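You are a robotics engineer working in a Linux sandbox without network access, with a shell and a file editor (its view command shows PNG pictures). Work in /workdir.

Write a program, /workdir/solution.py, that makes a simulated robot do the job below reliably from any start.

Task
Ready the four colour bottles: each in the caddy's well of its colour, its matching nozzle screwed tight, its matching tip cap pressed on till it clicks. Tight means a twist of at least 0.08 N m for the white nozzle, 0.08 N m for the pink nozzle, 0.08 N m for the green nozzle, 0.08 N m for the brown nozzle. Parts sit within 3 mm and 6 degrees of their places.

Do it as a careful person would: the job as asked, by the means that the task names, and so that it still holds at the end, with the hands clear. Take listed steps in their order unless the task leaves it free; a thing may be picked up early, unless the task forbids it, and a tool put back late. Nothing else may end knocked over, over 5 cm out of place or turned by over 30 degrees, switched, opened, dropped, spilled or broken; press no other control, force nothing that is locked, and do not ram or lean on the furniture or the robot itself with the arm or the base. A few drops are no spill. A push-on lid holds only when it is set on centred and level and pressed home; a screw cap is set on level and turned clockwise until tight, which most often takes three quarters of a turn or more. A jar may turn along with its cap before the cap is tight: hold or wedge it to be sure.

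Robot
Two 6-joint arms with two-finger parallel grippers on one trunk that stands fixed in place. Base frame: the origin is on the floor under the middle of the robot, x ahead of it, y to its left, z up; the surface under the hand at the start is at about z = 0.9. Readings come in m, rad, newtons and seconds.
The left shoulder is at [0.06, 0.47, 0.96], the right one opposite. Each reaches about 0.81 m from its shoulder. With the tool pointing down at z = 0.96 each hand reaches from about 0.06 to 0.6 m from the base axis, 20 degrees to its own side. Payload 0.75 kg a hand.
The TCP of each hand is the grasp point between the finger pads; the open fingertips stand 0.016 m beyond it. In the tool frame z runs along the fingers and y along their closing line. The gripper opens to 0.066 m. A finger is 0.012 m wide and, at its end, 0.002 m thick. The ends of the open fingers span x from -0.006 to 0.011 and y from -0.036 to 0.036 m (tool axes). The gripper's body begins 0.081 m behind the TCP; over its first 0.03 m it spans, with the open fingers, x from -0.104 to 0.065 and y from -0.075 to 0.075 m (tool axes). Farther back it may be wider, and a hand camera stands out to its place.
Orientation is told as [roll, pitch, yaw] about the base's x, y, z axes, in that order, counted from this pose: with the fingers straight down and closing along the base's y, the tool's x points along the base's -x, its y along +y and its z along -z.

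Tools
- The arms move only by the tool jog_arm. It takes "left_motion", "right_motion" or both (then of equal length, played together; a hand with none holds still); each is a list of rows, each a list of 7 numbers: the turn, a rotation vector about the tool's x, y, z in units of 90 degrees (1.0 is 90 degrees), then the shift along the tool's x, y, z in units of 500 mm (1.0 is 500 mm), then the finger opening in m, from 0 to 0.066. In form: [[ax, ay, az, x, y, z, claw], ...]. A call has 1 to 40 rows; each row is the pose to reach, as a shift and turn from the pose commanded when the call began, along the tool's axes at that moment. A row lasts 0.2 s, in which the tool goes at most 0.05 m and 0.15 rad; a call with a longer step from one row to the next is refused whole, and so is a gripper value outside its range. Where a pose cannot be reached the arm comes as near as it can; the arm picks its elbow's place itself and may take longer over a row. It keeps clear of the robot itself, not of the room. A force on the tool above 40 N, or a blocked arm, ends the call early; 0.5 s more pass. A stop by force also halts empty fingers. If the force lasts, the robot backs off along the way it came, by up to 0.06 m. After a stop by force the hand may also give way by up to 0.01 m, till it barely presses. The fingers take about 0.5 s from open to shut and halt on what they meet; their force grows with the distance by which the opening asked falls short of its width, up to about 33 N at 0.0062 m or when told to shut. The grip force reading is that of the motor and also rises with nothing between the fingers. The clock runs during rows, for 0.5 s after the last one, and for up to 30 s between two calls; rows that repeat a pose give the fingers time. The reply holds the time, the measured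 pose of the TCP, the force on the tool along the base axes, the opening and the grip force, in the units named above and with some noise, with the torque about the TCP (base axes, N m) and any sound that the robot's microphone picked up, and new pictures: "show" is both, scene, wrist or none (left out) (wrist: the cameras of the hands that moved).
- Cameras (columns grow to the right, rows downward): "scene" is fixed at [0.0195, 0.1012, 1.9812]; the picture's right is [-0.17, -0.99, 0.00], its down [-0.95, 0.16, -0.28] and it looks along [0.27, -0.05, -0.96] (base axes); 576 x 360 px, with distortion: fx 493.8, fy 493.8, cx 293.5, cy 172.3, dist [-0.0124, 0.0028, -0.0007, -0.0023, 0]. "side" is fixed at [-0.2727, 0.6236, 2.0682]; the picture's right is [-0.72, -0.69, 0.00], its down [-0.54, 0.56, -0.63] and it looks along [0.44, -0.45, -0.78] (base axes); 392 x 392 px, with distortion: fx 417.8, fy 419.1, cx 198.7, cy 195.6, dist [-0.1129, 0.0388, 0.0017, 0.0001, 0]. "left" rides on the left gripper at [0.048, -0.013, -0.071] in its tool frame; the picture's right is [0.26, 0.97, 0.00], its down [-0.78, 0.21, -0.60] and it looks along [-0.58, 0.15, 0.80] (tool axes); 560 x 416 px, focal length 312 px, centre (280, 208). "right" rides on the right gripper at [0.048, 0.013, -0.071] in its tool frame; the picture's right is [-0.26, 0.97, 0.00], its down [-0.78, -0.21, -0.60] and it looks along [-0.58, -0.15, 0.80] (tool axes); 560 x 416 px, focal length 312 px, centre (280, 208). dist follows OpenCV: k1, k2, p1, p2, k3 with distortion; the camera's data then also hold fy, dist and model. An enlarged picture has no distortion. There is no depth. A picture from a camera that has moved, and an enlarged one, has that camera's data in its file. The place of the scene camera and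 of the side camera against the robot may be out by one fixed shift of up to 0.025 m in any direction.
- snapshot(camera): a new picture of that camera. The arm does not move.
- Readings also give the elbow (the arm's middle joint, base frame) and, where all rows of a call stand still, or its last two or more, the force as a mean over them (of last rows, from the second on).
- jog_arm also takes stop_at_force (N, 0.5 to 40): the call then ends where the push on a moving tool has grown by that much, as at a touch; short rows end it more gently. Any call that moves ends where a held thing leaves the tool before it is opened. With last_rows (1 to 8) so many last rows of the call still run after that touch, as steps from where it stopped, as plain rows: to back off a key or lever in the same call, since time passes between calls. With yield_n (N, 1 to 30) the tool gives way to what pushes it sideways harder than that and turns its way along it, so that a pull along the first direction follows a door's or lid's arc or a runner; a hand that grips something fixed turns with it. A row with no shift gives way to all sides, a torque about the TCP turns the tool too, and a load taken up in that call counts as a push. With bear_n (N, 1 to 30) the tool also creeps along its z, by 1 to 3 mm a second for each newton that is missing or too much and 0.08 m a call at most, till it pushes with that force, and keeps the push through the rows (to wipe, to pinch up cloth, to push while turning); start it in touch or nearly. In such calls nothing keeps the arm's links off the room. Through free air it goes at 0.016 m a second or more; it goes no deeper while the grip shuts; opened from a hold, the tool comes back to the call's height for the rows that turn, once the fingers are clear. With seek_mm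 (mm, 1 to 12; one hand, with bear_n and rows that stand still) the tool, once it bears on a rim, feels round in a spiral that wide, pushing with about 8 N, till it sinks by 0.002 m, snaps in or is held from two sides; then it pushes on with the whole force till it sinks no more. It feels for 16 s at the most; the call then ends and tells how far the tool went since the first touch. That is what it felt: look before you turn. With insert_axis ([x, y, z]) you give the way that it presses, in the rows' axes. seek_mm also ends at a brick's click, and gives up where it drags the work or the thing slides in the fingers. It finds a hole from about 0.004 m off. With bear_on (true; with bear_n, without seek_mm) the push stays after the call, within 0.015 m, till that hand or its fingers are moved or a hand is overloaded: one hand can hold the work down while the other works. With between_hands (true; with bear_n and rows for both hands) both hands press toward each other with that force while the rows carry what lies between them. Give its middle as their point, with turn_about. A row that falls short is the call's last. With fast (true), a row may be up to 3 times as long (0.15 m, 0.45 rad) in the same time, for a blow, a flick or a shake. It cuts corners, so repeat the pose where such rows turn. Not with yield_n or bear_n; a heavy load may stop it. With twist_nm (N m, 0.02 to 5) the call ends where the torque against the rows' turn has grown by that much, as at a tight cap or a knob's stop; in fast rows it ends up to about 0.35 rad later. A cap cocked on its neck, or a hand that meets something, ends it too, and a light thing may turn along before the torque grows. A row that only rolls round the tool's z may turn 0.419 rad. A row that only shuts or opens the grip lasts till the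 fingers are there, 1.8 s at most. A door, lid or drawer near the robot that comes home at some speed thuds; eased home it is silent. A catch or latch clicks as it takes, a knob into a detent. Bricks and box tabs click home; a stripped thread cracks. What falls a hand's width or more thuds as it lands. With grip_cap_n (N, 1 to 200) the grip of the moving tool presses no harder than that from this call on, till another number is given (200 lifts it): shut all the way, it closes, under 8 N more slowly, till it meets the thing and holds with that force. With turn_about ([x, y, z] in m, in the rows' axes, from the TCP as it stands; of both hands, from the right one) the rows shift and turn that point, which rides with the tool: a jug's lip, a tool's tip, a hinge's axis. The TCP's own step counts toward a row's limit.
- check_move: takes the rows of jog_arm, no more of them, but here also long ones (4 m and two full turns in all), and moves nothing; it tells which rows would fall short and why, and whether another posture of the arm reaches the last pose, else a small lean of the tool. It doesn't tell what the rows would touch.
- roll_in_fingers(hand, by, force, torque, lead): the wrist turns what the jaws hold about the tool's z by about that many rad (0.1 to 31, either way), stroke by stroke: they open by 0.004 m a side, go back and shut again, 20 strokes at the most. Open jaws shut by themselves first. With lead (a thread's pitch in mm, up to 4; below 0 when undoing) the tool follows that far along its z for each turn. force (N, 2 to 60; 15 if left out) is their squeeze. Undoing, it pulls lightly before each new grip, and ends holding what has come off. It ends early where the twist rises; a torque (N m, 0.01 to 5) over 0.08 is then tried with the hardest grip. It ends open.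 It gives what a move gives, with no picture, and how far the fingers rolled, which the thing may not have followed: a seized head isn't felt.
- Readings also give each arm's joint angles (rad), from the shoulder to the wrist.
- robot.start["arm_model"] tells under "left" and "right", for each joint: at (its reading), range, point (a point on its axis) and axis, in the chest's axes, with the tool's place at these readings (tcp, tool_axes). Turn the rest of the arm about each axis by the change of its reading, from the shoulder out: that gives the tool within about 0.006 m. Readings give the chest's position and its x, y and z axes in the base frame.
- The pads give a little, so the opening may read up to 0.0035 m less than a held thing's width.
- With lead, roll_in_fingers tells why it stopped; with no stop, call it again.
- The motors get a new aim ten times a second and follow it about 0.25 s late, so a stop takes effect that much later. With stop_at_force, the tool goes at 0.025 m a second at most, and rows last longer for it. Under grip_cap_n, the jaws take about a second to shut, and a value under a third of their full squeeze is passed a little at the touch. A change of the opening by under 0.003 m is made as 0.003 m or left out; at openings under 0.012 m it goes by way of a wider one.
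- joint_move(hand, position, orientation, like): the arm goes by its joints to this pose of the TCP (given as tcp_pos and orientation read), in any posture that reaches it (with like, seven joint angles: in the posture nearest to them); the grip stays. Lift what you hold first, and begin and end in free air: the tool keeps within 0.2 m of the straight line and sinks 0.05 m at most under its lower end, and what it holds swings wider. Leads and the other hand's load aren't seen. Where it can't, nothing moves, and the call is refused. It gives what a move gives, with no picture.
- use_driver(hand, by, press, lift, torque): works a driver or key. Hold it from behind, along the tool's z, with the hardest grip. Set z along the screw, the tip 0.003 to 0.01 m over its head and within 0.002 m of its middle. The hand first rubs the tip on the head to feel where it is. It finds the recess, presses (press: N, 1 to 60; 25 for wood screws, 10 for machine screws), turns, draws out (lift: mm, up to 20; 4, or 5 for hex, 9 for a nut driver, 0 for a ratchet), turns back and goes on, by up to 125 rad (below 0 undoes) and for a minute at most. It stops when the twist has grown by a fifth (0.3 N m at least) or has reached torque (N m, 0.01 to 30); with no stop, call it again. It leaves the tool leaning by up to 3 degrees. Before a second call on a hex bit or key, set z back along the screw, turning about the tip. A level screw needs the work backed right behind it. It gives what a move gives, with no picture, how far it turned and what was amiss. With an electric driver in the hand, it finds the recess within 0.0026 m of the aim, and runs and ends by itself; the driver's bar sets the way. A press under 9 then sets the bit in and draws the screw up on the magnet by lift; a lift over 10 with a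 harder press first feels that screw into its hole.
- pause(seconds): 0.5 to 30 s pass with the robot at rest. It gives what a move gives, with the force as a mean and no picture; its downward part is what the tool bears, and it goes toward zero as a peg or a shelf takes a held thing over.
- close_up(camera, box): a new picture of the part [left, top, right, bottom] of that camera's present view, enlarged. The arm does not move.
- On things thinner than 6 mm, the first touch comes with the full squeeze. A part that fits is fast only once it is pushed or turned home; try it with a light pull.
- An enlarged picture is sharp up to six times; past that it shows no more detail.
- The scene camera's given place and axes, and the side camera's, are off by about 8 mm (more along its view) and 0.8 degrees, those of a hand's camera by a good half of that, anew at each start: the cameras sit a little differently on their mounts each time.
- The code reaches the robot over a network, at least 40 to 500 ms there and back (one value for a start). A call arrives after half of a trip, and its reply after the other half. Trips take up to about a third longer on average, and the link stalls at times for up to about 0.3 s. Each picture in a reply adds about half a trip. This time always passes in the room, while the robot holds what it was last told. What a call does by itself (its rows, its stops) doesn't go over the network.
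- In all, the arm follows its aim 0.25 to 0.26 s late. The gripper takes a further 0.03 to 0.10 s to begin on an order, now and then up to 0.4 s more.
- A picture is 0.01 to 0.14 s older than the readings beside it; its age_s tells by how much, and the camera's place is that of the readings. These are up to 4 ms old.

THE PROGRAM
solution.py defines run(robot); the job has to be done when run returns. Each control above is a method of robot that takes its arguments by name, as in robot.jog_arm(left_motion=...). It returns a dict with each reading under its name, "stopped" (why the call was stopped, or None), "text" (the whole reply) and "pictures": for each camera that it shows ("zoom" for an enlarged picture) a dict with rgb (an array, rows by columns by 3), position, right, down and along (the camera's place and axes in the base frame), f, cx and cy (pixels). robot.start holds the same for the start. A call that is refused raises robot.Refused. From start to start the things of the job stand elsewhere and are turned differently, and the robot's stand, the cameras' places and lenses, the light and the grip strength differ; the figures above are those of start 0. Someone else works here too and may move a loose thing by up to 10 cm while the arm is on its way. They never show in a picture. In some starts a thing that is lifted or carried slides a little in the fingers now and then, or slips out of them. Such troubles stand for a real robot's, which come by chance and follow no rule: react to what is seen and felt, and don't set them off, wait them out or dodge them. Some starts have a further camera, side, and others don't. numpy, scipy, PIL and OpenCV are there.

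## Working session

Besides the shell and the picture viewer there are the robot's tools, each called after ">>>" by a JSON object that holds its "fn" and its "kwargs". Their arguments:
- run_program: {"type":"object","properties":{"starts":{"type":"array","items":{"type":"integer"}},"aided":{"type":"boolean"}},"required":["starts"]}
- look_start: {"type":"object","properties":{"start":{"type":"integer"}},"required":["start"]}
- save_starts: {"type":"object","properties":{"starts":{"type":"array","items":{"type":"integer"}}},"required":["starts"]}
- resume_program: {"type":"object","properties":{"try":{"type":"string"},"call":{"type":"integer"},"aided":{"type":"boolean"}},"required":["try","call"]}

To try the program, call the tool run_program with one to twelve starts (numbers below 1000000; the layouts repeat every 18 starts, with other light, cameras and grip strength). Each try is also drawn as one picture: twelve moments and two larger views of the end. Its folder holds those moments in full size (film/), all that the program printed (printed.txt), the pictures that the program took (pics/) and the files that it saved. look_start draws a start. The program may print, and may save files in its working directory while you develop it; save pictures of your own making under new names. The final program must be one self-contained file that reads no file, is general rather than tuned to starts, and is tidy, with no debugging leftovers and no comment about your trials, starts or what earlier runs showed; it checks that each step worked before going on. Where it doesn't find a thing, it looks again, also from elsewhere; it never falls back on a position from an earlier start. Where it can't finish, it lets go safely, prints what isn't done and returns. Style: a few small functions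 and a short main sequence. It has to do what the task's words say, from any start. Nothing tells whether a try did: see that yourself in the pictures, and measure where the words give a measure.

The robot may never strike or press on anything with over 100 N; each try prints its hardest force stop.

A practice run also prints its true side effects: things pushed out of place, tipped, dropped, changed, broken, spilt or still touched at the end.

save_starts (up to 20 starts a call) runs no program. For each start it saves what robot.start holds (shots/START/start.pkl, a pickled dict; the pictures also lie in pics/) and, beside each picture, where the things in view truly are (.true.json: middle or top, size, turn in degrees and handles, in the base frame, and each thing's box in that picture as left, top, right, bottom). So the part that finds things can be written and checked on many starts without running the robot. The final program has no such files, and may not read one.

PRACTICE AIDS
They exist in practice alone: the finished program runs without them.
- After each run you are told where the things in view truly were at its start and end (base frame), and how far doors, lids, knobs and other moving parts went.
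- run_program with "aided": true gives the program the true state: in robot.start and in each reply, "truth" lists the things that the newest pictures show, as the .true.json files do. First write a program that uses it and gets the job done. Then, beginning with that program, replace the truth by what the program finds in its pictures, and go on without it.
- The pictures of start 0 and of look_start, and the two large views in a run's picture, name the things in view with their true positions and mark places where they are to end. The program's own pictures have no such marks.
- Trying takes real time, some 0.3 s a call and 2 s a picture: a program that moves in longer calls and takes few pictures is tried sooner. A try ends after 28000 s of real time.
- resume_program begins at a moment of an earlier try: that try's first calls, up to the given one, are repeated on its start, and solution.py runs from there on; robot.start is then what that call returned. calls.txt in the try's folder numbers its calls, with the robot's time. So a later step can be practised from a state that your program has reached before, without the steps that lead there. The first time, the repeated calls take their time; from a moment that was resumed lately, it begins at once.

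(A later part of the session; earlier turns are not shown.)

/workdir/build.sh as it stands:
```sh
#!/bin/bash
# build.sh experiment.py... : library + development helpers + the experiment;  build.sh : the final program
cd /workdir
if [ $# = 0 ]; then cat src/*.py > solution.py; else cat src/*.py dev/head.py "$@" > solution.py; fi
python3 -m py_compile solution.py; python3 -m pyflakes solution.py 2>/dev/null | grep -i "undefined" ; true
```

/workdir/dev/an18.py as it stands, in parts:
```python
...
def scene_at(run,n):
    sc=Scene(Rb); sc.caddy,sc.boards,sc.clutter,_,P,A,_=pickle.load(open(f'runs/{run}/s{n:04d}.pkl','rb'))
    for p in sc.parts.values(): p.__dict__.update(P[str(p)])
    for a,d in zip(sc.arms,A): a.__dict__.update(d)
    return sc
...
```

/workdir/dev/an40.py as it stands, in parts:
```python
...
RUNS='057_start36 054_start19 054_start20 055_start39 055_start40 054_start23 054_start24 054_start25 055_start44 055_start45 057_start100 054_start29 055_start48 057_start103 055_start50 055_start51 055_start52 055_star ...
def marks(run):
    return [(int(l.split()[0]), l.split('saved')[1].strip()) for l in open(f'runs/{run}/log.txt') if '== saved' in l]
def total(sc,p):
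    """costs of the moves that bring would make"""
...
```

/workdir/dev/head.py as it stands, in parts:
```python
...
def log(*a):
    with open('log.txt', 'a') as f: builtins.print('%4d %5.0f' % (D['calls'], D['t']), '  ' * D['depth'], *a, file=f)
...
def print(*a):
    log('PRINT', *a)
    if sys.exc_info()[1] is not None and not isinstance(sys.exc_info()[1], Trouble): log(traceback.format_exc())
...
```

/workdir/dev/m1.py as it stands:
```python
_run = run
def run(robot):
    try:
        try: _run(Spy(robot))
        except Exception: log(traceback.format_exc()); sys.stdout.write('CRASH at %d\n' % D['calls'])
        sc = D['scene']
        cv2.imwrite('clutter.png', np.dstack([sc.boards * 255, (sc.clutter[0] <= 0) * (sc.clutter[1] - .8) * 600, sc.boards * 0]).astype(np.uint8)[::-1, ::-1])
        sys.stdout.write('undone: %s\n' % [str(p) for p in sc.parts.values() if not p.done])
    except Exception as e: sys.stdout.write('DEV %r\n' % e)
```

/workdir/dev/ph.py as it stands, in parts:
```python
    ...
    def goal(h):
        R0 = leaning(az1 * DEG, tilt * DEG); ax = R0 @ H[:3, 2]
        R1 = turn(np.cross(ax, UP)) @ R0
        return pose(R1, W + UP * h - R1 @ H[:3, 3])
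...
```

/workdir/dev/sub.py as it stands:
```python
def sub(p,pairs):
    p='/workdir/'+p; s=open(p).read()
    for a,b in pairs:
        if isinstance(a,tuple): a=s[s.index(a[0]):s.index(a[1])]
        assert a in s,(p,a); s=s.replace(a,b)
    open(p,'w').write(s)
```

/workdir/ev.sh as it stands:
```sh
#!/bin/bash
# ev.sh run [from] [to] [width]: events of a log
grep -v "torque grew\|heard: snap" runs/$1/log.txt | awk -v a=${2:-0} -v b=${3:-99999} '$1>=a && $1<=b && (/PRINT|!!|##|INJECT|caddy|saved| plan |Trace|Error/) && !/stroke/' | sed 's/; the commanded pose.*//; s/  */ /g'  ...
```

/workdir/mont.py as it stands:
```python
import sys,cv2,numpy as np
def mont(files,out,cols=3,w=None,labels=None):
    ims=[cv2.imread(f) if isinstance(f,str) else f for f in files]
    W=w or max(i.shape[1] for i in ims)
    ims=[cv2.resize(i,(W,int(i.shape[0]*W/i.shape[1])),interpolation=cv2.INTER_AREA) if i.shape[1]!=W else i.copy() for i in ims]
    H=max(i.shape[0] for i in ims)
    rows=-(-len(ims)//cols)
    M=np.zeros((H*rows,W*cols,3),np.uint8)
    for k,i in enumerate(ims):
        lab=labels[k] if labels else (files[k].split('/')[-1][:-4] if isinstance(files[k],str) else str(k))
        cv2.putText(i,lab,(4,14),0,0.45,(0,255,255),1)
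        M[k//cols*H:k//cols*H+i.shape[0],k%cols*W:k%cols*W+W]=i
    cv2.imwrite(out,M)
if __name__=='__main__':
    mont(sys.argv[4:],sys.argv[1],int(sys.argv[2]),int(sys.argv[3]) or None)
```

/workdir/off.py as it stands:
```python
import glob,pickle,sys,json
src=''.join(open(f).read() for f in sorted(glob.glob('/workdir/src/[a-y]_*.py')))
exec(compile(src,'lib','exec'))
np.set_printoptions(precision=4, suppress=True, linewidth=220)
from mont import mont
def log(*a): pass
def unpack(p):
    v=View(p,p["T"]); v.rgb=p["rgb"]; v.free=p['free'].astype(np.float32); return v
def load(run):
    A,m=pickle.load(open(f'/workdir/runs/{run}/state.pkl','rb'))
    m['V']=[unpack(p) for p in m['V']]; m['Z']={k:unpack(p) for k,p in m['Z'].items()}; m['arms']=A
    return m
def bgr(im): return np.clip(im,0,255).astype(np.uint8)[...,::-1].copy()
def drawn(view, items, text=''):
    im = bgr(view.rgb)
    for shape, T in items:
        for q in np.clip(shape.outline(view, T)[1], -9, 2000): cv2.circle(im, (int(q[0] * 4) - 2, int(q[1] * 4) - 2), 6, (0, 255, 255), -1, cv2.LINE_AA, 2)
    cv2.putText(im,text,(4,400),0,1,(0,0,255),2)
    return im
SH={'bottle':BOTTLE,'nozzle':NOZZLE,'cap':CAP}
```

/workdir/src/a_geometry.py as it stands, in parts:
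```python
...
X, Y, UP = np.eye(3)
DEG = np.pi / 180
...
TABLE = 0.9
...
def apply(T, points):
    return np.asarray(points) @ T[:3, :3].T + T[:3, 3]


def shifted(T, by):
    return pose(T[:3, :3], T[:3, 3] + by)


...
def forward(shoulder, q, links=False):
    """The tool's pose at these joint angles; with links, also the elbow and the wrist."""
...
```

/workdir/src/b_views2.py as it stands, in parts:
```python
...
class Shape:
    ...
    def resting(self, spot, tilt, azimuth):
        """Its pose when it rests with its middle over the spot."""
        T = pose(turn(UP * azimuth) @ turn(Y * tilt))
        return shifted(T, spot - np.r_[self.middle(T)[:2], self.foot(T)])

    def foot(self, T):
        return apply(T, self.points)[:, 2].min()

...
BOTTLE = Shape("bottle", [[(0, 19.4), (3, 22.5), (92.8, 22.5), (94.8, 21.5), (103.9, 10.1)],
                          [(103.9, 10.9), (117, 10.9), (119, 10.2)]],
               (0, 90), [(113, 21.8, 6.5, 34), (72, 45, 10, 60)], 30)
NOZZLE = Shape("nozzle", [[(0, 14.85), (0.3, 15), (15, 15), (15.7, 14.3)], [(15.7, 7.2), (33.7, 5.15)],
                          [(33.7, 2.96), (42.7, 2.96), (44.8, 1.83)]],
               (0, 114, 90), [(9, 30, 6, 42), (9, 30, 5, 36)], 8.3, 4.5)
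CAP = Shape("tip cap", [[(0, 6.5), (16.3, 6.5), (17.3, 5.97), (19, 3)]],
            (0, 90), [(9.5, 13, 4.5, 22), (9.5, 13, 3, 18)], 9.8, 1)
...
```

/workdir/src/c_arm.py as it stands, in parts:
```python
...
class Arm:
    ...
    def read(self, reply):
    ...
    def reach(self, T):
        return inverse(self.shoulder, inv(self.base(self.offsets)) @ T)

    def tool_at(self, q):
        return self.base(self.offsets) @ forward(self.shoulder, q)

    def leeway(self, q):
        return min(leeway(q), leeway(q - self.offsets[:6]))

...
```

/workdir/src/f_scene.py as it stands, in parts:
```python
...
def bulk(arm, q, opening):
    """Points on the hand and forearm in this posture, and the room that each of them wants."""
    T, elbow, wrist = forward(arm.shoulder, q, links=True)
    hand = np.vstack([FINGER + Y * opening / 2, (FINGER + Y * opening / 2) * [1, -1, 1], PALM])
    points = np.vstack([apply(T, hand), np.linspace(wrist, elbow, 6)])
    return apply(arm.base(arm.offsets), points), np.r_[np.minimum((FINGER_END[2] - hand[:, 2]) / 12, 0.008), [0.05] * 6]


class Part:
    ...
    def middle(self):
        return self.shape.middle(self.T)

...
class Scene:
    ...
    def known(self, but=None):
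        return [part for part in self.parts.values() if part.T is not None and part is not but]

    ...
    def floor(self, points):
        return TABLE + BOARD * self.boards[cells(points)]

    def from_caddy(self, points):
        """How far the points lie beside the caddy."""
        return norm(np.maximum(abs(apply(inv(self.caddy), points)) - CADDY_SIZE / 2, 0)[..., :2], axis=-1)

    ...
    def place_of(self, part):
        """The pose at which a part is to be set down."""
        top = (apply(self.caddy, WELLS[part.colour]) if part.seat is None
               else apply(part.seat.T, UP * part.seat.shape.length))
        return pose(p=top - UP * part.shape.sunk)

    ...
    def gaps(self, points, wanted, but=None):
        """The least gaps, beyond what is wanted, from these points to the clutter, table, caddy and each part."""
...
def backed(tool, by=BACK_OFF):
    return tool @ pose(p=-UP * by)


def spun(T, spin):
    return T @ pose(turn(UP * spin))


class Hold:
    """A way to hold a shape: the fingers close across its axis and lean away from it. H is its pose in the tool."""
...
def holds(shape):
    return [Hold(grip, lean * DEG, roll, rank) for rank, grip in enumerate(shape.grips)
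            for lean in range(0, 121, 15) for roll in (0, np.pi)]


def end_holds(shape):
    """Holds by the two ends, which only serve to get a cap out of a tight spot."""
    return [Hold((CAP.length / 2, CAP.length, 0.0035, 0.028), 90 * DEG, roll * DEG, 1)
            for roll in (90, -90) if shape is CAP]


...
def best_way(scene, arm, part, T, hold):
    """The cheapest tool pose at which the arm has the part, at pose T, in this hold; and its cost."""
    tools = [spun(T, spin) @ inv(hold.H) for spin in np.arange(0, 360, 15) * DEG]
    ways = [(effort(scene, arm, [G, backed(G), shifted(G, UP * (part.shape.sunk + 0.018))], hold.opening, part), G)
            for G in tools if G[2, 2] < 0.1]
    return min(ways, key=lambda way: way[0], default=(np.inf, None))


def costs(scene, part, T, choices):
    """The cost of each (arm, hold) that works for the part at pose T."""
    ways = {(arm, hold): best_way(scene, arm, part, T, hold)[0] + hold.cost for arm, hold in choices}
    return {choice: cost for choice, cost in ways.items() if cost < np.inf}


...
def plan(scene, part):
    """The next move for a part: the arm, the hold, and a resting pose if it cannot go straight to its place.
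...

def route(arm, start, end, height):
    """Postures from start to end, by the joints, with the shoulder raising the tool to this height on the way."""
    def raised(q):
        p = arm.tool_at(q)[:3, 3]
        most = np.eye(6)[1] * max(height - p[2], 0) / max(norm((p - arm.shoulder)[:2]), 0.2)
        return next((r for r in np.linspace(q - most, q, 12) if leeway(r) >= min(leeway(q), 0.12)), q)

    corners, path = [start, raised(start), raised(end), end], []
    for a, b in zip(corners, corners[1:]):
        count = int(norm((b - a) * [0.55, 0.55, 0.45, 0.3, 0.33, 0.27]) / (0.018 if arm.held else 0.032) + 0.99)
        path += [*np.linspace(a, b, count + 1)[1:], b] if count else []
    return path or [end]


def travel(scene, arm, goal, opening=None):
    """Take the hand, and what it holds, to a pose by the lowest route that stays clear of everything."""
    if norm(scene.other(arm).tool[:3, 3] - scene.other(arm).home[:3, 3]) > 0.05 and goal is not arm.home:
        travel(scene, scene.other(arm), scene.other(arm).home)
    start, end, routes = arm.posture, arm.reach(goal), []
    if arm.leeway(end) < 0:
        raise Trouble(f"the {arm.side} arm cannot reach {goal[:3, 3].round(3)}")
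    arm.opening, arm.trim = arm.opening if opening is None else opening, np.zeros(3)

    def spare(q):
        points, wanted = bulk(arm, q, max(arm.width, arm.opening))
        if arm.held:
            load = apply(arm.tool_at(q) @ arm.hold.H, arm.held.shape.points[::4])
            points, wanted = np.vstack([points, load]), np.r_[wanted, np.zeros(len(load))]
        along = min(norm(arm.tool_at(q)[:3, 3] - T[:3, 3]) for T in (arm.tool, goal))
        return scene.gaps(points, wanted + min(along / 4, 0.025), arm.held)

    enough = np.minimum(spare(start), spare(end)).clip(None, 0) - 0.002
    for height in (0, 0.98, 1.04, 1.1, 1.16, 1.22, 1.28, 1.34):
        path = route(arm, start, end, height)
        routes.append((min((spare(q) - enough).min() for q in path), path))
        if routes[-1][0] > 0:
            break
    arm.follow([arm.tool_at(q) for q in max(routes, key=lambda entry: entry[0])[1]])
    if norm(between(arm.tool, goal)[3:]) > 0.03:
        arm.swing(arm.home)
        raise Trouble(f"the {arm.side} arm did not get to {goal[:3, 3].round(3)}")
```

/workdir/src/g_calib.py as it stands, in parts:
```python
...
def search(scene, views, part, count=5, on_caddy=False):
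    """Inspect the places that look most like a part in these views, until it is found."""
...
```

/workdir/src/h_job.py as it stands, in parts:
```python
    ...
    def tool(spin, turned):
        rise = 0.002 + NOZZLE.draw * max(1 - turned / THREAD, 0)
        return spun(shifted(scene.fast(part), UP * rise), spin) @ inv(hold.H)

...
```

```bash
cd /workdir && grep -v "push\|torque grew" runs/058_start123/log.txt | awk '$1>=388 && $1<=410' | cut -c1-150; cat > dev/an42.py <<'E'
import sys; sys.path.insert(0,'/workdir/dev')
from an40 import *
def carry(sc,p,show=True):
    """the route of the held part from its pick to above its goal"""
    arm,h,rest=plan(sc,p); goal=sc.place_of(p) if rest is None else rest
    G=best_way(sc,arm,p,p.T,h)[1]; E=best_way(sc,arm,p,goal,h)[1]
    for a in sc.arms: a.joints=a.reach(a.home)-a.offsets[:6]; a.reading=forward(a.shoulder,a.joints)
    arm.joints=arm.reach(shifted(G,UP*.03))-arm.offsets[:6]; arm.reading=forward(arm.shoulder,arm.joints)
    arm.held,arm.hold,arm.opening,arm.width=p,h,0,h.width
    got=[]
    def follow(path,*a,**k):
        got.extend(path); arm.joints=arm.reach(path[-1])-arm.offsets[:6]; arm.reading=forward(arm.shoulder,arm.joints)
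    arm.follow=follow
    travel(sc,arm,shifted(E,UP*(p.shape.sunk+.018 if rest is None else .02)))
    return arm,h,np.array([p.shape.middle(T@h.H) for T in got])
if __name__=='__main__':
    for run,n,col in (('058_start123',390,'pink'),('058_start114',323,'green')):
        n=max(m for m,t in marks(run) if m<=n+1)
        sc=scene_at(run,n); arm,h,P=carry(sc,sc.parts[NOZZLE,col]); print(run,'front',sc.front,arm.side,h.lean/DEG,len(P)); print(' '.join('%d:%.2f,%.2f,%.2f'%(k+1,*p) for k,p in enumerate(P)))
E
python3 dev/an42.py
```

```text
 390   856  let go at 53
 391   856  observe green nozzle share 0.98 moved [ 0.2 -0.2  0.7] 0.2deg est-truth [-0.8  0.8  0.3] z1.0410 tilt 0/0
 391   856  == saved ready_nozzle green nozzle True
 391   856  plan pink nozzle right lean 90 roll 0 None
 396   872  observe pink nozzle share 0.99 moved [ 0.1 -0.1  1.7] 0.3deg est-truth [-1.1 -0.5  1.5] z0.9110 tilt 114/114
 399   878  closed in [-0.8  0.7 -0.6] right p [ 391.8 -355.8  925.7] F [ 0.8 -0.2  0.8] M [ 0.02  0.07 -0.03] w 41.7
 402   880  hold pink nozzle share 0.99 moved [ 0.5 -0.5  0.4] 1.2deg est-truth [-1.3 -0.   0.3] z0.9390 tilt 113/113
 403   884  !! jog_arm stopped in row 9 (right hand): the held thing left the tool; the commanded pose is now the measured one stopped in row 9 (right
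 403   884  PRINT the right arm was stopped in row 9 (right hand): the held thing left the tool; the commanded pose is now the measured one
 405   887    !! jog_arm None heard: thud
 406   888  let go at 54
 408   891  inspect nozzle white share 0.13 moved [-24.4  -1.5  -7.3] 90.0deg est-truth [-0.4  0.2  0.4] z0.9300 tilt 0/0
058_start123 front 0.2660000000000001 right 90.0 105
1:0.39,-0.35,0.95 2:0.39,-0.35,0.96 3:0.39,-0.35,0.97 4:0.39,-0.35,0.99 5:0.39,-0.35,1.00 6:0.39,-0.35,1.01 7:0.38,-0.35,1.02 8:0.38,-0.36,1.03 9:0.38,-0.36,1.04 10:0.38,-0.36,1.05 11:0.38,-0.36,1.06 12:0.37,-0.36,1.07 13:0.37,-0.36,1.08 14:0.37,-0.37,1.09 15:0.36,-0.37,1.10 16:0.36,-0.37,1.11 17:0.35,-0.37,1.12 18:0.35,-0.38,1.13 19:0.35,-0.38,1.13 20:0.35,-0.37,1.14 21:0.36,-0.37,1.14 22:0.36,-0.36,1.14 23:0.37,-0.36,1.14 24:0.37,-0.36,1.15 25:0.38,-0.35,1.15 26:0.38,-0.35,1.15 27:0.39,-0.34,1.15 28:0.39,-0.34,1.16 29:0.40,-0.33,1.16 30:0.40,-0.33,1.16 31:0.40,-0.33,1.16 32:0.41,-0.32,1.17 33:0.41,-0.32,1.17 34:0.42,-0.31,1.17 35:0.42,-0.30,1.17 36:0.42,-0.30,1.18 37:0.43,-0.29,1.18 38:0.43,-0.29,1.18 39:0.44,-0.28,1.18 40:0.44,-0.28,1.18 41:0.44,-0.27,1.18 42:0.45,-0.26,1.19 43:0.45,-0.26,1.19 44:0.45,-0.25,1.19 45:0.46,-0.25,1.19 46:0.46,-0.24,1.19 47:0.46,-0.23,1.19 48:0.46,-0.23,1.20 49:0.47,-0.22,1.20 50:0.47,-0.21,1.20 51:0.47,-0.21,1.20 52:0.47,-0.20,1.20 53:0.47,-0.19,1.20 54:0.48,-0.19,1.20 55:0.48,-0.18,1.20 56:0.48,-0.17,1.20 57:0.48,-0.16,1.20 58:0.48,-0.16,1.20 59:0.48,-0.15,1.21 60:0.48,-0.14,1.21 61:0.48,-0.14,1.21 62:0.49,-0.13,1.21 63:0.49,-0.12,1.21 64:0.49,-0.11,1.21 65:0.49,-0.11,1.21 66:0.49,-0.10,1.21 67:0.49,-0.09,1.21 68:0.49,-0.08,1.21 69:0.48,-0.08,1.21 70:0.48,-0.07,1.21 71:0.48,-0.06,1.21 72:0.48,-0.05,1.21 73:0.48,-0.05,1.20 74:0.48,-0.04,1.20 75:0.48,-0.03,1.20 76:0.48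,-0.02,1.20 77:0.47,-0.02,1.20 78:0.47,-0.01,1.20 79:0.47,-0.00,1.20 80:0.47,0.00,1.20 81:0.46,0.01,1.20 82:0.46,0.02,1.20 83:0.46,0.03,1.20 84:0.46,0.03,1.19 85:0.45,0.04,1.19 86:0.45,0.05,1.19 87:0.45,0.05,1.19 88:0.44,0.06,1.19 89:0.44,0.07,1.19 90:0.43,0.07,1.18 91:0.43,0.08,1.18 92:0.43,0.09,1.18 93:0.42,0.09,1.18 94:0.42,0.10,1.18 95:0.41,0.11,1.17 96:0.41,0.11,1.17 97:0.40,0.12,1.17 98:0.40,0.12,1.17 99:0.40,0.12,1.17 100:0.40,0.13,1.15 101:0.40,0.13,1.13 102:0.40,0.14,1.11 103:0.40,0.14,1.09 104:0.40,0.15,1.07 105:0.40,0.15,1.07
058_start114 front 0.3640000000000002 right 90.0 89
1:0.53,-0.24,0.97 2:0.53,-0.24,0.99 3:0.53,-0.24,1.00 4:0.52,-0.24,1.02 5:0.52,-0.24,1.04 6:0.52,-0.24,1.05 7:0.52,-0.24,1.07 8:0.51,-0.24,1.09 9:0.51,-0.25,1.10 10:0.50,-0.25,1.12 11:0.50,-0.25,1.13 12:0.49,-0.25,1.15 13:0.49,-0.25,1.15 14:0.49,-0.25,1.15 15:0.49,-0.25,1.14 16:0.49,-0.25,1.14 17:0.49,-0.25,1.14 18:0.49,-0.25,1.13 19:0.49,-0.25,1.13 20:0.49,-0.25,1.13 21:0.49,-0.25,1.12 22:0.49,-0.25,1.12 23:0.49,-0.25,1.12 24:0.49,-0.25,1.12 25:0.49,-0.25,1.11 26:0.49,-0.26,1.11 27:0.49,-0.26,1.11 28:0.49,-0.26,1.11 29:0.49,-0.26,1.11 30:0.49,-0.26,1.10 31:0.49,-0.26,1.10 32:0.49,-0.26,1.10 33:0.49,-0.26,1.10 34:0.49,-0.26,1.10 35:0.49,-0.26,1.10 36:0.49,-0.26,1.10 37:0.50,-0.26,1.10 38:0.50,-0.26,1.10 39:0.50,-0.26,1.10 40:0.50,-0.26,1.10 41:0.50,-0.26,1.10 42:0.50,-0.26,1.10 43:0.50,-0.26,1.10 44:0.50,-0.26,1.10 45:0.50,-0.26,1.10 46:0.50,-0.26,1.10 47:0.50,-0.25,1.10 48:0.50,-0.25,1.10 49:0.50,-0.25,1.10 50:0.50,-0.25,1.11 51:0.50,-0.25,1.11 52:0.50,-0.25,1.11 53:0.50,-0.24,1.11 54:0.50,-0.24,1.11 55:0.50,-0.24,1.12 56:0.50,-0.24,1.12 57:0.50,-0.23,1.12 58:0.50,-0.23,1.12 59:0.50,-0.22,1.13 60:0.50,-0.22,1.13 61:0.50,-0.22,1.13 62:0.50,-0.21,1.13 63:0.50,-0.21,1.14 64:0.50,-0.20,1.14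 65:0.50,-0.20,1.14 66:0.50,-0.19,1.14 67:0.50,-0.19,1.15 68:0.50,-0.18,1.15 69:0.49,-0.17,1.15 70:0.49,-0.17,1.15 71:0.49,-0.16,1.15 72:0.49,-0.15,1.16 73:0.49,-0.15,1.16 74:0.48,-0.14,1.16 75:0.48,-0.13,1.16 76:0.48,-0.13,1.16 77:0.47,-0.12,1.17 78:0.47,-0.11,1.17 79:0.47,-0.10,1.17 80:0.46,-0.10,1.17 81:0.46,-0.09,1.17 82:0.46,-0.09,1.17 83:0.46,-0.08,1.15 84:0.46,-0.08,1.14 85:0.47,-0.07,1.12 86:0.47,-0.07,1.10 87:0.47,-0.07,1.09 88:0.47,-0.06,1.07 89:0.47,-0.06,1.07
```

```bash
cd /workdir && cat > dev/an43.py <<'E'
import sys; sys.path.insert(0,'/workdir/dev')
from an18 import *
import re,os
runs=0
for f in sorted(glob.glob('runs/0[345][0-9]_start*/log.txt')):
    L=open(f).read().split('\n'); d=os.path.dirname(f)
    if any('INJECT' in l for l in L) or not any('calibrated' in l for l in L): continue
    runs+=1
    for i,l in enumerate(L):
        if 'PRINT' in l and ('left the tool' in l or 'slipped out' in l):
            n=int(l.split()[0]); pl=[x for x in L[:i] if ' plan ' in x][-1]; name=re.search(r'plan (\w+ (tip cap|\w+))',pl).group(1); col,shape=name.split(' ',1)
            ins=[x for x in L[i:] if re.search('inspect '+shape,x)]
            ok=[x for x in ins if f'inspect {shape} {col} share' in x and float(x.split('share')[1].split()[0])>.63]
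            S={'tip cap':CAP,'nozzle':NOZZLE,'bottle':BOTTLE}[shape]
            def at(x,k): return S.middle(pickle.load(open(f'{d}/f{int(x.split()[0]):04d}.pkl','rb'))[k])
            try: a=at(ins[0],2); b=at(ok[0],3) if ok else None
            except Exception as e: a=b=None
            done=any(f'{name} True' in x for x in L[i:])
            print(d[5:],name,None if a is None else a[:2].round(2),None if b is None else b.round(2),'' if b is None else 'went %.0f'%(norm((a-b)[:2])*1e3),'done' if done else 'FAILED')
print(runs,'runs')
E
python3 dev/an43.py
```

```text
035_start8 pink bottle [0.36 0.18] [0.36 0.19 0.97] went 2 done
052_start12 green tip cap [ 0.57 -0.41] [ 0.43 -0.17  0.91] went 274 done
052_start2 brown bottle [0.4  0.38] [0.4  0.38 0.97] went 2 done
054_start25 white bottle [0.4  0.24] [0.39 0.25 0.97] went 6 done
055_start46 brown tip cap [ 0.4  -0.36] [ 0.45 -0.27  0.91] went 99 done
055_start50 white nozzle [ 0.33 -0.43] [ 0.4  -0.25  0.91] went 195 done
057_start103 green tip cap [ 0.32 -0.29] [ 0.35 -0.24  0.92] went 54 done
058_start114 green nozzle [ 0.49 -0.24] [ 0.53 -0.1   0.91] went 147 FAILED
058_start123 pink nozzle [ 0.39 -0.36] None  FAILED
48 runs
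```

```bash
cd /workdir && cp -r src old/src_058 && cat > dev/an44.py <<'E'
import sys; sys.path.insert(0,'/workdir/dev')
from an40 import *
import off
def routes(sc,p):
    arm,h,rest=plan(sc,p); goal=sc.place_of(p) if rest is None else rest
    G=best_way(sc,arm,p,p.T,h)[1]; E=best_way(sc,arm,p,goal,h)[1]
    def put(a,T): a.joints=a.reach(T)-a.offsets[:6]; a.reading=forward(a.shoulder,a.joints)
    for a in sc.arms: put(a,a.home)
    put(arm,shifted(G,UP*.03)); arm.held,arm.hold,arm.opening,arm.width=p,h,0,h.width
    got=[]
    def follow(path,*a,**k): got.extend(path); put(arm,path[-1])
    arm.follow=follow; t=time.time()
    travel(sc,arm,shifted(E,UP*(p.shape.sunk+.018 if rest is None else .02)))
    t=time.time()-t
    feet=np.array([p.shape.foot(T@h.H) for T in got])-TABLE; P=np.array([p.shape.middle(T@h.H) for T in got])
    far=[T for T in got if min(norm(T[:3,3]-U[:3,3]) for U in (G,E))>.06]
    g=min([np.delete(sc.gaps(*bulk(arm,arm.reach(T),h.width),p),1).min() for T in far]+[1])
    return len(got),feet.mean(),feet.max(),P[:,0].min()-sc.front,g,t
out=[]
for run in RUNS[int(sys.argv[1])::2]:
    M=marks(run)
    for shape,col in ((BOTTLE,'brown'),(BOTTLE,'pink'),(NOZZLE,'green'),(NOZZLE,'brown'),(CAP,'brown'),(CAP,'pink')):
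        k=next(k for k,(n,t) in enumerate(M) if f'{col} {shape.name}' in t)
        sc=scene_at(run,M[k-1][0]); p=sc.parts[shape,col]
        if p.T is not None: out.append((run,shape.name,col,routes(sc,p)))
pickle.dump(out,open(f'v/routes_{sys.argv[2]}_{sys.argv[1]}.pkl','wb'))
E
cat > dev/an45.py <<'E'
import pickle,sys,numpy as np
for tag in sys.argv[1:]:
    O=sum((pickle.load(open(f'v/routes_{tag}_{k}.pkl','rb')) for k in (0,1)),[])
    for s in ('bottle','nozzle','tip cap'):
        A=np.array([o[3] for o in O if o[1]==s])
        print(tag,s,len(A),'rows %.0f  mean height %.0f  top %.0f  x-front min %.0f  gap min %.0f q10 %.0f  time %.1f max %.1f'%(A[:,0].mean(),A[:,1].mean()*1e3,A[:,2].mean()*1e3,A[:,3].min()*1e3,A[:,4].min()*1e3,np.quantile(A[:,4],.1)*1e3,A[:,5].mean(),A[:,5].max()))
E
export OMP_NUM_THREADS=1 OPENBLAS_NUM_THREADS=1
python3 dev/an44.py 0 old & python3 dev/an44.py 1 old; wait; python3 dev/an45.py old
```

```text
old bottle 36 rows 64  mean height 134  top 162  x-front min 5  gap min 39 q10 55  time 0.3 max 0.6
old nozzle 36 rows 62  mean height 155  top 190  x-front min -6  gap min -7 q10 16  time 0.2 max 0.8
old tip cap 36 rows 71  mean height 184  top 236  x-front min -47  gap min 7 q10 19  time 0.3 max 0.8
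```

```bash
cd /workdir && python3 - <<'E'
import sys; sys.path.insert(0,'dev')
from sub import sub
sub('src/f_scene.py', [(('def route(arm, start, end, height):','    for a, b in zip(corners'), '''def route(arm, start, end, height, climb):
    """Postures from start to end, by the joints; the shoulder raises the tool to height over a share of the way."""
    def raised(q, to):
        p = arm.tool_at(q)[:3, 3]
        most = np.eye(6)[1] * max(to - p[2], 0) / max(norm((p - arm.shoulder)[:2]), 0.2)
        return next((r for r in np.linspace(q - most, q, 12) if leeway(r) >= min(leeway(q), 0.12)), q)

    corners, path = [start, raised(start, min(height, 0.98) if climb else height),
                     raised(start + (end - start) * climb, height), raised(end, height), end], []
'''),
('''    for height in (0, 0.98, 1.04, 1.1, 1.16, 1.22, 1.28, 1.34):
        path = route(arm, start, end, height)
''','''    for height, climb in itertools.product((0, *np.arange(0.98, 1.35, 0.06)), (0.8, 0.5, 0.25, 0) if arm.held else [0]):
        path = route(arm, start, end, height, climb)
''')])
E
export OMP_NUM_THREADS=1 OPENBLAS_NUM_THREADS=1
python3 dev/an44.py 0 new & python3 dev/an44.py 1 new; wait; python3 dev/an45.py old new
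```

```text
old bottle 36 rows 64  mean height 134  top 162  x-front min 5  gap min 39 q10 55  time 0.3 max 0.6
old nozzle 36 rows 62  mean height 155  top 190  x-front min -6  gap min -7 q10 16  time 0.2 max 0.8
old tip cap 36 rows 71  mean height 184  top 236  x-front min -47  gap min 7 q10 19  time 0.3 max 0.8
new bottle 36 rows 60  mean height 126  top 154  x-front min 37  gap min 29 q10 53  time 1.0 max 2.4
new nozzle 36 rows 55  mean height 137  top 184  x-front min -5  gap min -7 q10 17  time 0.8 max 2.7
new tip cap 36 rows 60  mean height 164  top 224  x-front min -22  gap min 7 q10 17  time 1.0 max 2.4
```

```bash
cd /workdir && python3 - <<'E'
import sys; sys.path.insert(0,'dev')
from sub import sub
sub('src/f_scene.py', [(('def route(arm, start, end, height, climb):','    for a, b in zip(corners'), '''def route(arm, start, end, heights):
    """Postures from start to end, by the joints, with the shoulder bringing the tool to these heights on the way."""
    def raised(q, height):
        p = arm.tool_at(q)[:3, 3]
        least = p[2] if q is start or q is end else 0
        most = np.eye(6)[1] * (max(height, least) - p[2]) / max(norm((p - arm.shoulder)[:2]), 0.2)
        return next((r for r in np.linspace(q - most, q, 12) if leeway(r) >= min(leeway(q), 0.12)), q)

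    middle = np.linspace(start, end, len(heights))[1:-1]
    corners, path = [start, *map(raised, [start, *middle, end], heights), end], []
'''),
(('    for height, climb in itertools','        routes.append('),'''    levels = np.arange(0.98, 1.35, 0.06)
    climbs = [np.interp(range(7), (k, k + 2), (low, top)) for low, top in itertools.combinations(levels[:4], 2)
              for k in (0, 2, 3.5) if arm.held and norm(arm.tool[:3, 3] - goal[:3, 3]) > 0.15]
    for heights in [(0, 0)] * (not climbs) + sorted(climbs, key=np.mean) + [(level, level) for level in levels]:
        path = route(arm, start, end, heights)
''')])
E
export OMP_NUM_THREADS=1 OPENBLAS_NUM_THREADS=1
python3 dev/an44.py 0 low & python3 dev/an44.py 1 low; wait; python3 dev/an45.py old low
```

```text
old bottle 36 rows 64  mean height 134  top 162  x-front min 5  gap min 39 q10 55  time 0.3 max 0.6
old nozzle 36 rows 62  mean height 155  top 190  x-front min -6  gap min -7 q10 16  time 0.2 max 0.8
old tip cap 36 rows 71  mean height 184  top 236  x-front min -47  gap min 7 q10 19  time 0.3 max 0.8
low bottle 36 rows 66  mean height 130  top 157  x-front min 5  gap min 39 q10 54  time 1.1 max 2.2
low nozzle 36 rows 65  mean height 148  top 206  x-front min -5  gap min -7 q10 12  time 0.6 max 2.0
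low tip cap 36 rows 69  mean height 165  top 231  x-front min -22  gap min 7 q10 17  time 0.8 max 2.2
```

```bash
cd /workdir && cp old/src_058/f_scene.py src/f_scene.py && python3 - <<'E'
import sys; sys.path.insert(0,'dev')
from sub import sub
sub('src/f_scene.py', [(('def route(arm, start, end, height):','    for a, b in zip(corners'), '''def route(arm, start, end, height, climb):
    """Postures from start to end, by the joints; the shoulder raises the tool to height over a share of the way."""
    def raised(q, to):
        p = arm.tool_at(q)[:3, 3]
        most = np.eye(6)[1] * max(to - p[2], 0) / max(norm((p - arm.shoulder)[:2]), 0.2)
        return next((r for r in np.linspace(q - most, q, 12) if leeway(r) >= min(leeway(q), 0.12)), q)

    corners, path = [start, raised(start, min(height, 0.98) if climb else height),
                     raised(start + (end - start) * climb, height), raised(end, height), end], []
'''),
('''    for height in (0, 0.98, 1.04, 1.1, 1.16, 1.22, 1.28, 1.34):
        path = route(arm, start, end, height)
''','''    for height, climb in itertools.product((0, *np.arange(0.98, 1.35, 0.06)), (0.8, 0.5, 0.25, 0) if arm.held else [0]):
        path = route(arm, start, end, height, climb)
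''')])
E
cat > dev/an46.py <<'E'
import sys; sys.path.insert(0,'/workdir/dev')
from an40 import *
import off
EXTRA=[[(9,30,6,42),(9,30,5,36)],[(27,11.8,5,22)],[(39,5.9,4,16)]]
def can(sc,p,hs): 
    c=costs(sc,p,p.T,itertools.product(sc.arms,hs)); return min(c.values(),default=np.inf)
res=[]
for seed in range(int(sys.argv[1]),240,2):
    rng=np.random.default_rng(seed); run=RUNS[seed%18]; M=marks(run); shape=(NOZZLE,CAP)[seed//18%2]; col='pink'
    k=next(k for k,(n,t) in enumerate(M) if f'{col} {shape.name}' in t)
    sc=scene_at(run,M[k-1][0]); p=sc.parts[shape,col]
    if p.T is None: continue
    for _ in range(500):
        spot=apply(sc.caddy,[rng.uniform(-.21,.21),rng.uniform(-.11,.11),0]); spot[2]=sc.floor(spot)
        T=shape.resting(spot,shape.tilts[1],rng.uniform(0,7)); P=apply(T,shape.points)
        g=sc.gaps(P,np.zeros(len(P)),p); g[1]=1
        if spot[0]>sc.front-.03 and g.min()>0 and np.ptp(sc.floor(P))==0 and sc.from_caddy(P).min()<.04: break
    p.T=T; loc=apply(inv(sc.caddy),spot); where='end' if abs(loc[0])>.144 else 'behind' if spot[0]>apply(sc.caddy,[loc[0],0,0])[0] else 'front'
    a=can(sc,p,holds(shape)+end_holds(shape))
    wide=[Hold(g,l*DEG,r) for g in shape.grips for l in range(0,181,15) for r in (0,np.pi)]
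    b=can(sc,p,wide) if a>30 else a
    thin=[Hold(np.array(g[0])/1000,l*DEG,r) for g in EXTRA[1:] for l in range(0,181,15) for r in (0,np.pi)] if shape is NOZZLE else []
    c=can(sc,p,thin) if a>30 else a
    print(shape.name.replace(' ',''),where,a,min(a,b),min(a,b,c),flush=True)
E
export OMP_NUM_THREADS=1 OPENBLAS_NUM_THREADS=1
python3 dev/an46.py 0 > v/p0.txt & python3 dev/an46.py 1 > v/p1.txt; wait; cat v/p0.txt v/p1.txt | python3 -c "
import sys,collections,numpy as np
D=collections.defaultdict(list)
for l in sys.stdin:
    w=l.split(); D[w[0],w[1]].append([float(x) for x in w[2:]])
for k in sorted(D): A=np.array(D[k]); print(k,len(A),'finite',np.isfinite(A).sum(0),'<30',(A<30).sum(0))
"
```

```text
('nozzle', 'behind') 6 finite [5 6 6] <30 [1 3 4]
('nozzle', 'end') 50 finite [50 50 50] <30 [48 50 50]
('nozzle', 'front') 70 finite [70 70 70] <30 [70 70 70]
('tipcap', 'behind') 10 finite [3 3 3] <30 [0 0 0]
('tipcap', 'end') 53 finite [50 50 50] <30 [47 49 49]
('tipcap', 'front') 51 finite [51 51 51] <30 [51 51 51]
```

```bash
cd /workdir && cat > dev/an47.py <<'E'
import sys; sys.path.insert(0,'/workdir/dev')
from an40 import *
sc=scene_at('058_start114',351); p=sc.parts[NOZZLE,'green']; T=pickle.load(open('runs/058_start114/f0351.pkl','rb'))[3]; p.T=T
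print(p.middle,T[:3,2],sc.caddy[:3,3], sc.from_caddy(apply(T,NOZZLE.points)).min())
for g in [(9,30,6,42),(9,30,5,36),(27,11.8,5,22),(39,5.9,4,16)]:
    hs=[Hold(np.array(g)/1000,l*DEG,r) for l in range(0,181,15) for r in (0,np.pi)]
    c=costs(sc,p,p.T,itertools.product(sc.arms,hs))
    print(g,[(a.side[0],round(h.lean/DEG),round(float(v))) for (a,h),v in c.items()])
E
python3 dev/an47.py
```

```text
[ 0.5299 -0.103   0.9121] [-0.8736 -0.2719 -0.4037] [ 0.4676 -0.0287  0.942 ] 0.00041188888171565796
(9, 30, 6, 42) []
(9, 30, 5, 36) [('r', 105, 48), ('r', 105, 79)]
(27, 11.8, 5, 22) []
(39, 5.9, 4, 16) []
```

View /workdir/runs/058_start114/d0351_inspect_nozzle_green.jpg

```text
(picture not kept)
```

```bash
cd /workdir && cat >> dev/an47.py <<'E'
names=['clutter','table','caddy']+[str(q) for q in sc.known(p)]
arm=sc.arms[0]; R=[]
for h in [Hold(np.array(g)/1000,l*DEG,r) for g in [(9,30,6,42),(9,30,5,36)] for l in range(0,181,15) for r in (0,np.pi)]:
    for spin in np.arange(0,360,5)*DEG:
        G=spun(p.T,spin)@inv(h.H); tools=[G,backed(G),shifted(G,UP*(NOZZLE.sunk+.018))]
        if G[2,2]>.1 or min(arm.leeway(arm.reach(T)) for T in tools)<.04: continue
        g=np.min([sc.gaps(*bulk(arm,arm.reach(T),h.opening),p) for T in tools[:2]],0)
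        R.append((g[1:].min(),round(h.lean/DEG),int(h.H[1,1]<0),round(h.opening*1e3),round(spin/DEG),G[:3,2].round(2),{n:round(x*1e3,1) for n,x in zip(names,g.tolist()) if x<.002}))
for r in sorted(R,key=lambda r:-r[0])[:8]: print(r[1:])
E
python3 dev/an47.py | tail -8
```

```text
(105, 1, 36, 320, array([-0.13,  0.61, -0.78]), {'clutter': -98.7})
(105, 1, 36, 315, array([-0.17,  0.66, -0.73]), {'clutter': -102.3, 'table': 0.6})
(105, 0, 36, 315, array([-0.17,  0.66, -0.73]), {'clutter': -57.6, 'table': 0.6, 'brown bottle': 0.2})
(105, 0, 36, 320, array([-0.13,  0.61, -0.78]), {'clutter': -55.1, 'brown bottle': -0.1})
(105, 0, 36, 310, array([-0.21,  0.71, -0.67]), {'clutter': -65.1, 'table': -2.9, 'brown bottle': -1.2})
(105, 1, 36, 310, array([-0.21,  0.71, -0.67]), {'clutter': -112.0, 'table': -2.9})
(105, 1, 36, 325, array([-0.09,  0.55, -0.83]), {'clutter': -95.5, 'brown bottle': -3.6})
(105, 1, 42, 325, array([-0.09,  0.55, -0.83]), {'clutter': -93.2, 'table': -0.6, 'brown bottle': -4.1})
```

```bash
cd /workdir && cat > dev/an48.py <<'E'
import sys; sys.path.insert(0,'/workdir/dev')
from an40 import *
for n in (347,351):
    sc=scene_at('058_start114',351); p=sc.parts[NOZZLE,'green']; nm,pk,T0,T,q,a=pickle.load(open(f'runs/058_start114/f0{n}.pkl','rb'))
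    ray,sunk=NOZZLE.middle(T)-pk['T'][:3,3],.9-NOZZLE.foot(T); p.T=shifted(T,ray/ray[2]*sunk)
    print(sunk,[(a.side[0],round(h.lean/DEG),round(float(v))) for (a,h),v in costs(sc,p,p.T,itertools.product(sc.arms,holds(NOZZLE))).items()])
    t=time.time(); print(total(sc,p),time.time()-t)
E
python3 dev/an48.py; grep "green nozzle\|nozzle green" runs/058_start114/log.txt | tail -22 | cut -c1-140 | head -12
```

```text
-0.0008086894085018725 []
[inf] 1.5593059062957764
-0.0012062440297676558 []
[inf] 1.507488489151001
 326   691  observe green nozzle share 0.85 moved [-1.2  1.5  1.3] 0.3deg est-truth [-2.  -6.8  1.3] z0.9230 tilt 90/90
 334   703  hold green nozzle share 0.98 moved [ 0.2 -0.8 -0.8] 0.7deg est-truth [-2.3 -6.7  0.9] z0.9470 tilt 90/90
 347   726  inspect nozzle green share 0.77 moved [  0.2   0.  -10.6] 114.0deg est-truth [-2.6 -5.6 -0. ] z0.9110 tilt 114/114
 347   726  PRINT there is no way to move the green nozzle
 351   731  inspect nozzle green share 0.74 moved [ -0.2  -0.1 -10.3] 113.8deg est-truth [-2.7 -5.6 -0.1] z0.9110 tilt 114/114
 351   731  PRINT there is no way to move the green nozzle
 351   731  == saved ready_nozzle green nozzle False
 560  1139  inspect nozzle green share 0.66 moved [ -0.1  -0.  -11.1] 113.9deg est-truth [-3.  -6.5 -0.1] z0.9110 tilt 114/114
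 560  1139  PRINT there is no way to move the green nozzle
 564  1144  inspect nozzle green share 0.69 moved [  0.1   0.2 -11. ] 113.9deg est-truth [-3.1 -6.7 -0.1] z0.9110 tilt 114/114
 564  1144  PRINT there is no way to move the green nozzle
 568  1150  inspect nozzle green share 0.74 moved [ -0.4   0.1 -10.3] 113.8deg est-truth [-3.  -6.4 -0.1] z0.9110 tilt 114/114
```

```bash
cd /workdir && ./build.sh && python3 dev/lint.py solution.py && ./build.sh dev/m1.py && cat > evs.sh <<'E'
#!/bin/bash
# evs.sh NNN : short events of all runs of a batch
for r in runs/$1_*; do echo "--- $r"; ./ev.sh ${r#runs/} 0 9999 110 | grep "PRINT\|!!\|## MOVED\|Error" | grep -v "All four\|MOVED.*bottle" | awk '{k=$0; sub(/^ *[0-9]+ [0-9]+ /,"",k); if (k!=last) print; last=k}' | head -${2:-8}; done
E
chmod +x evs.sh
```

```text
unused globals []
```

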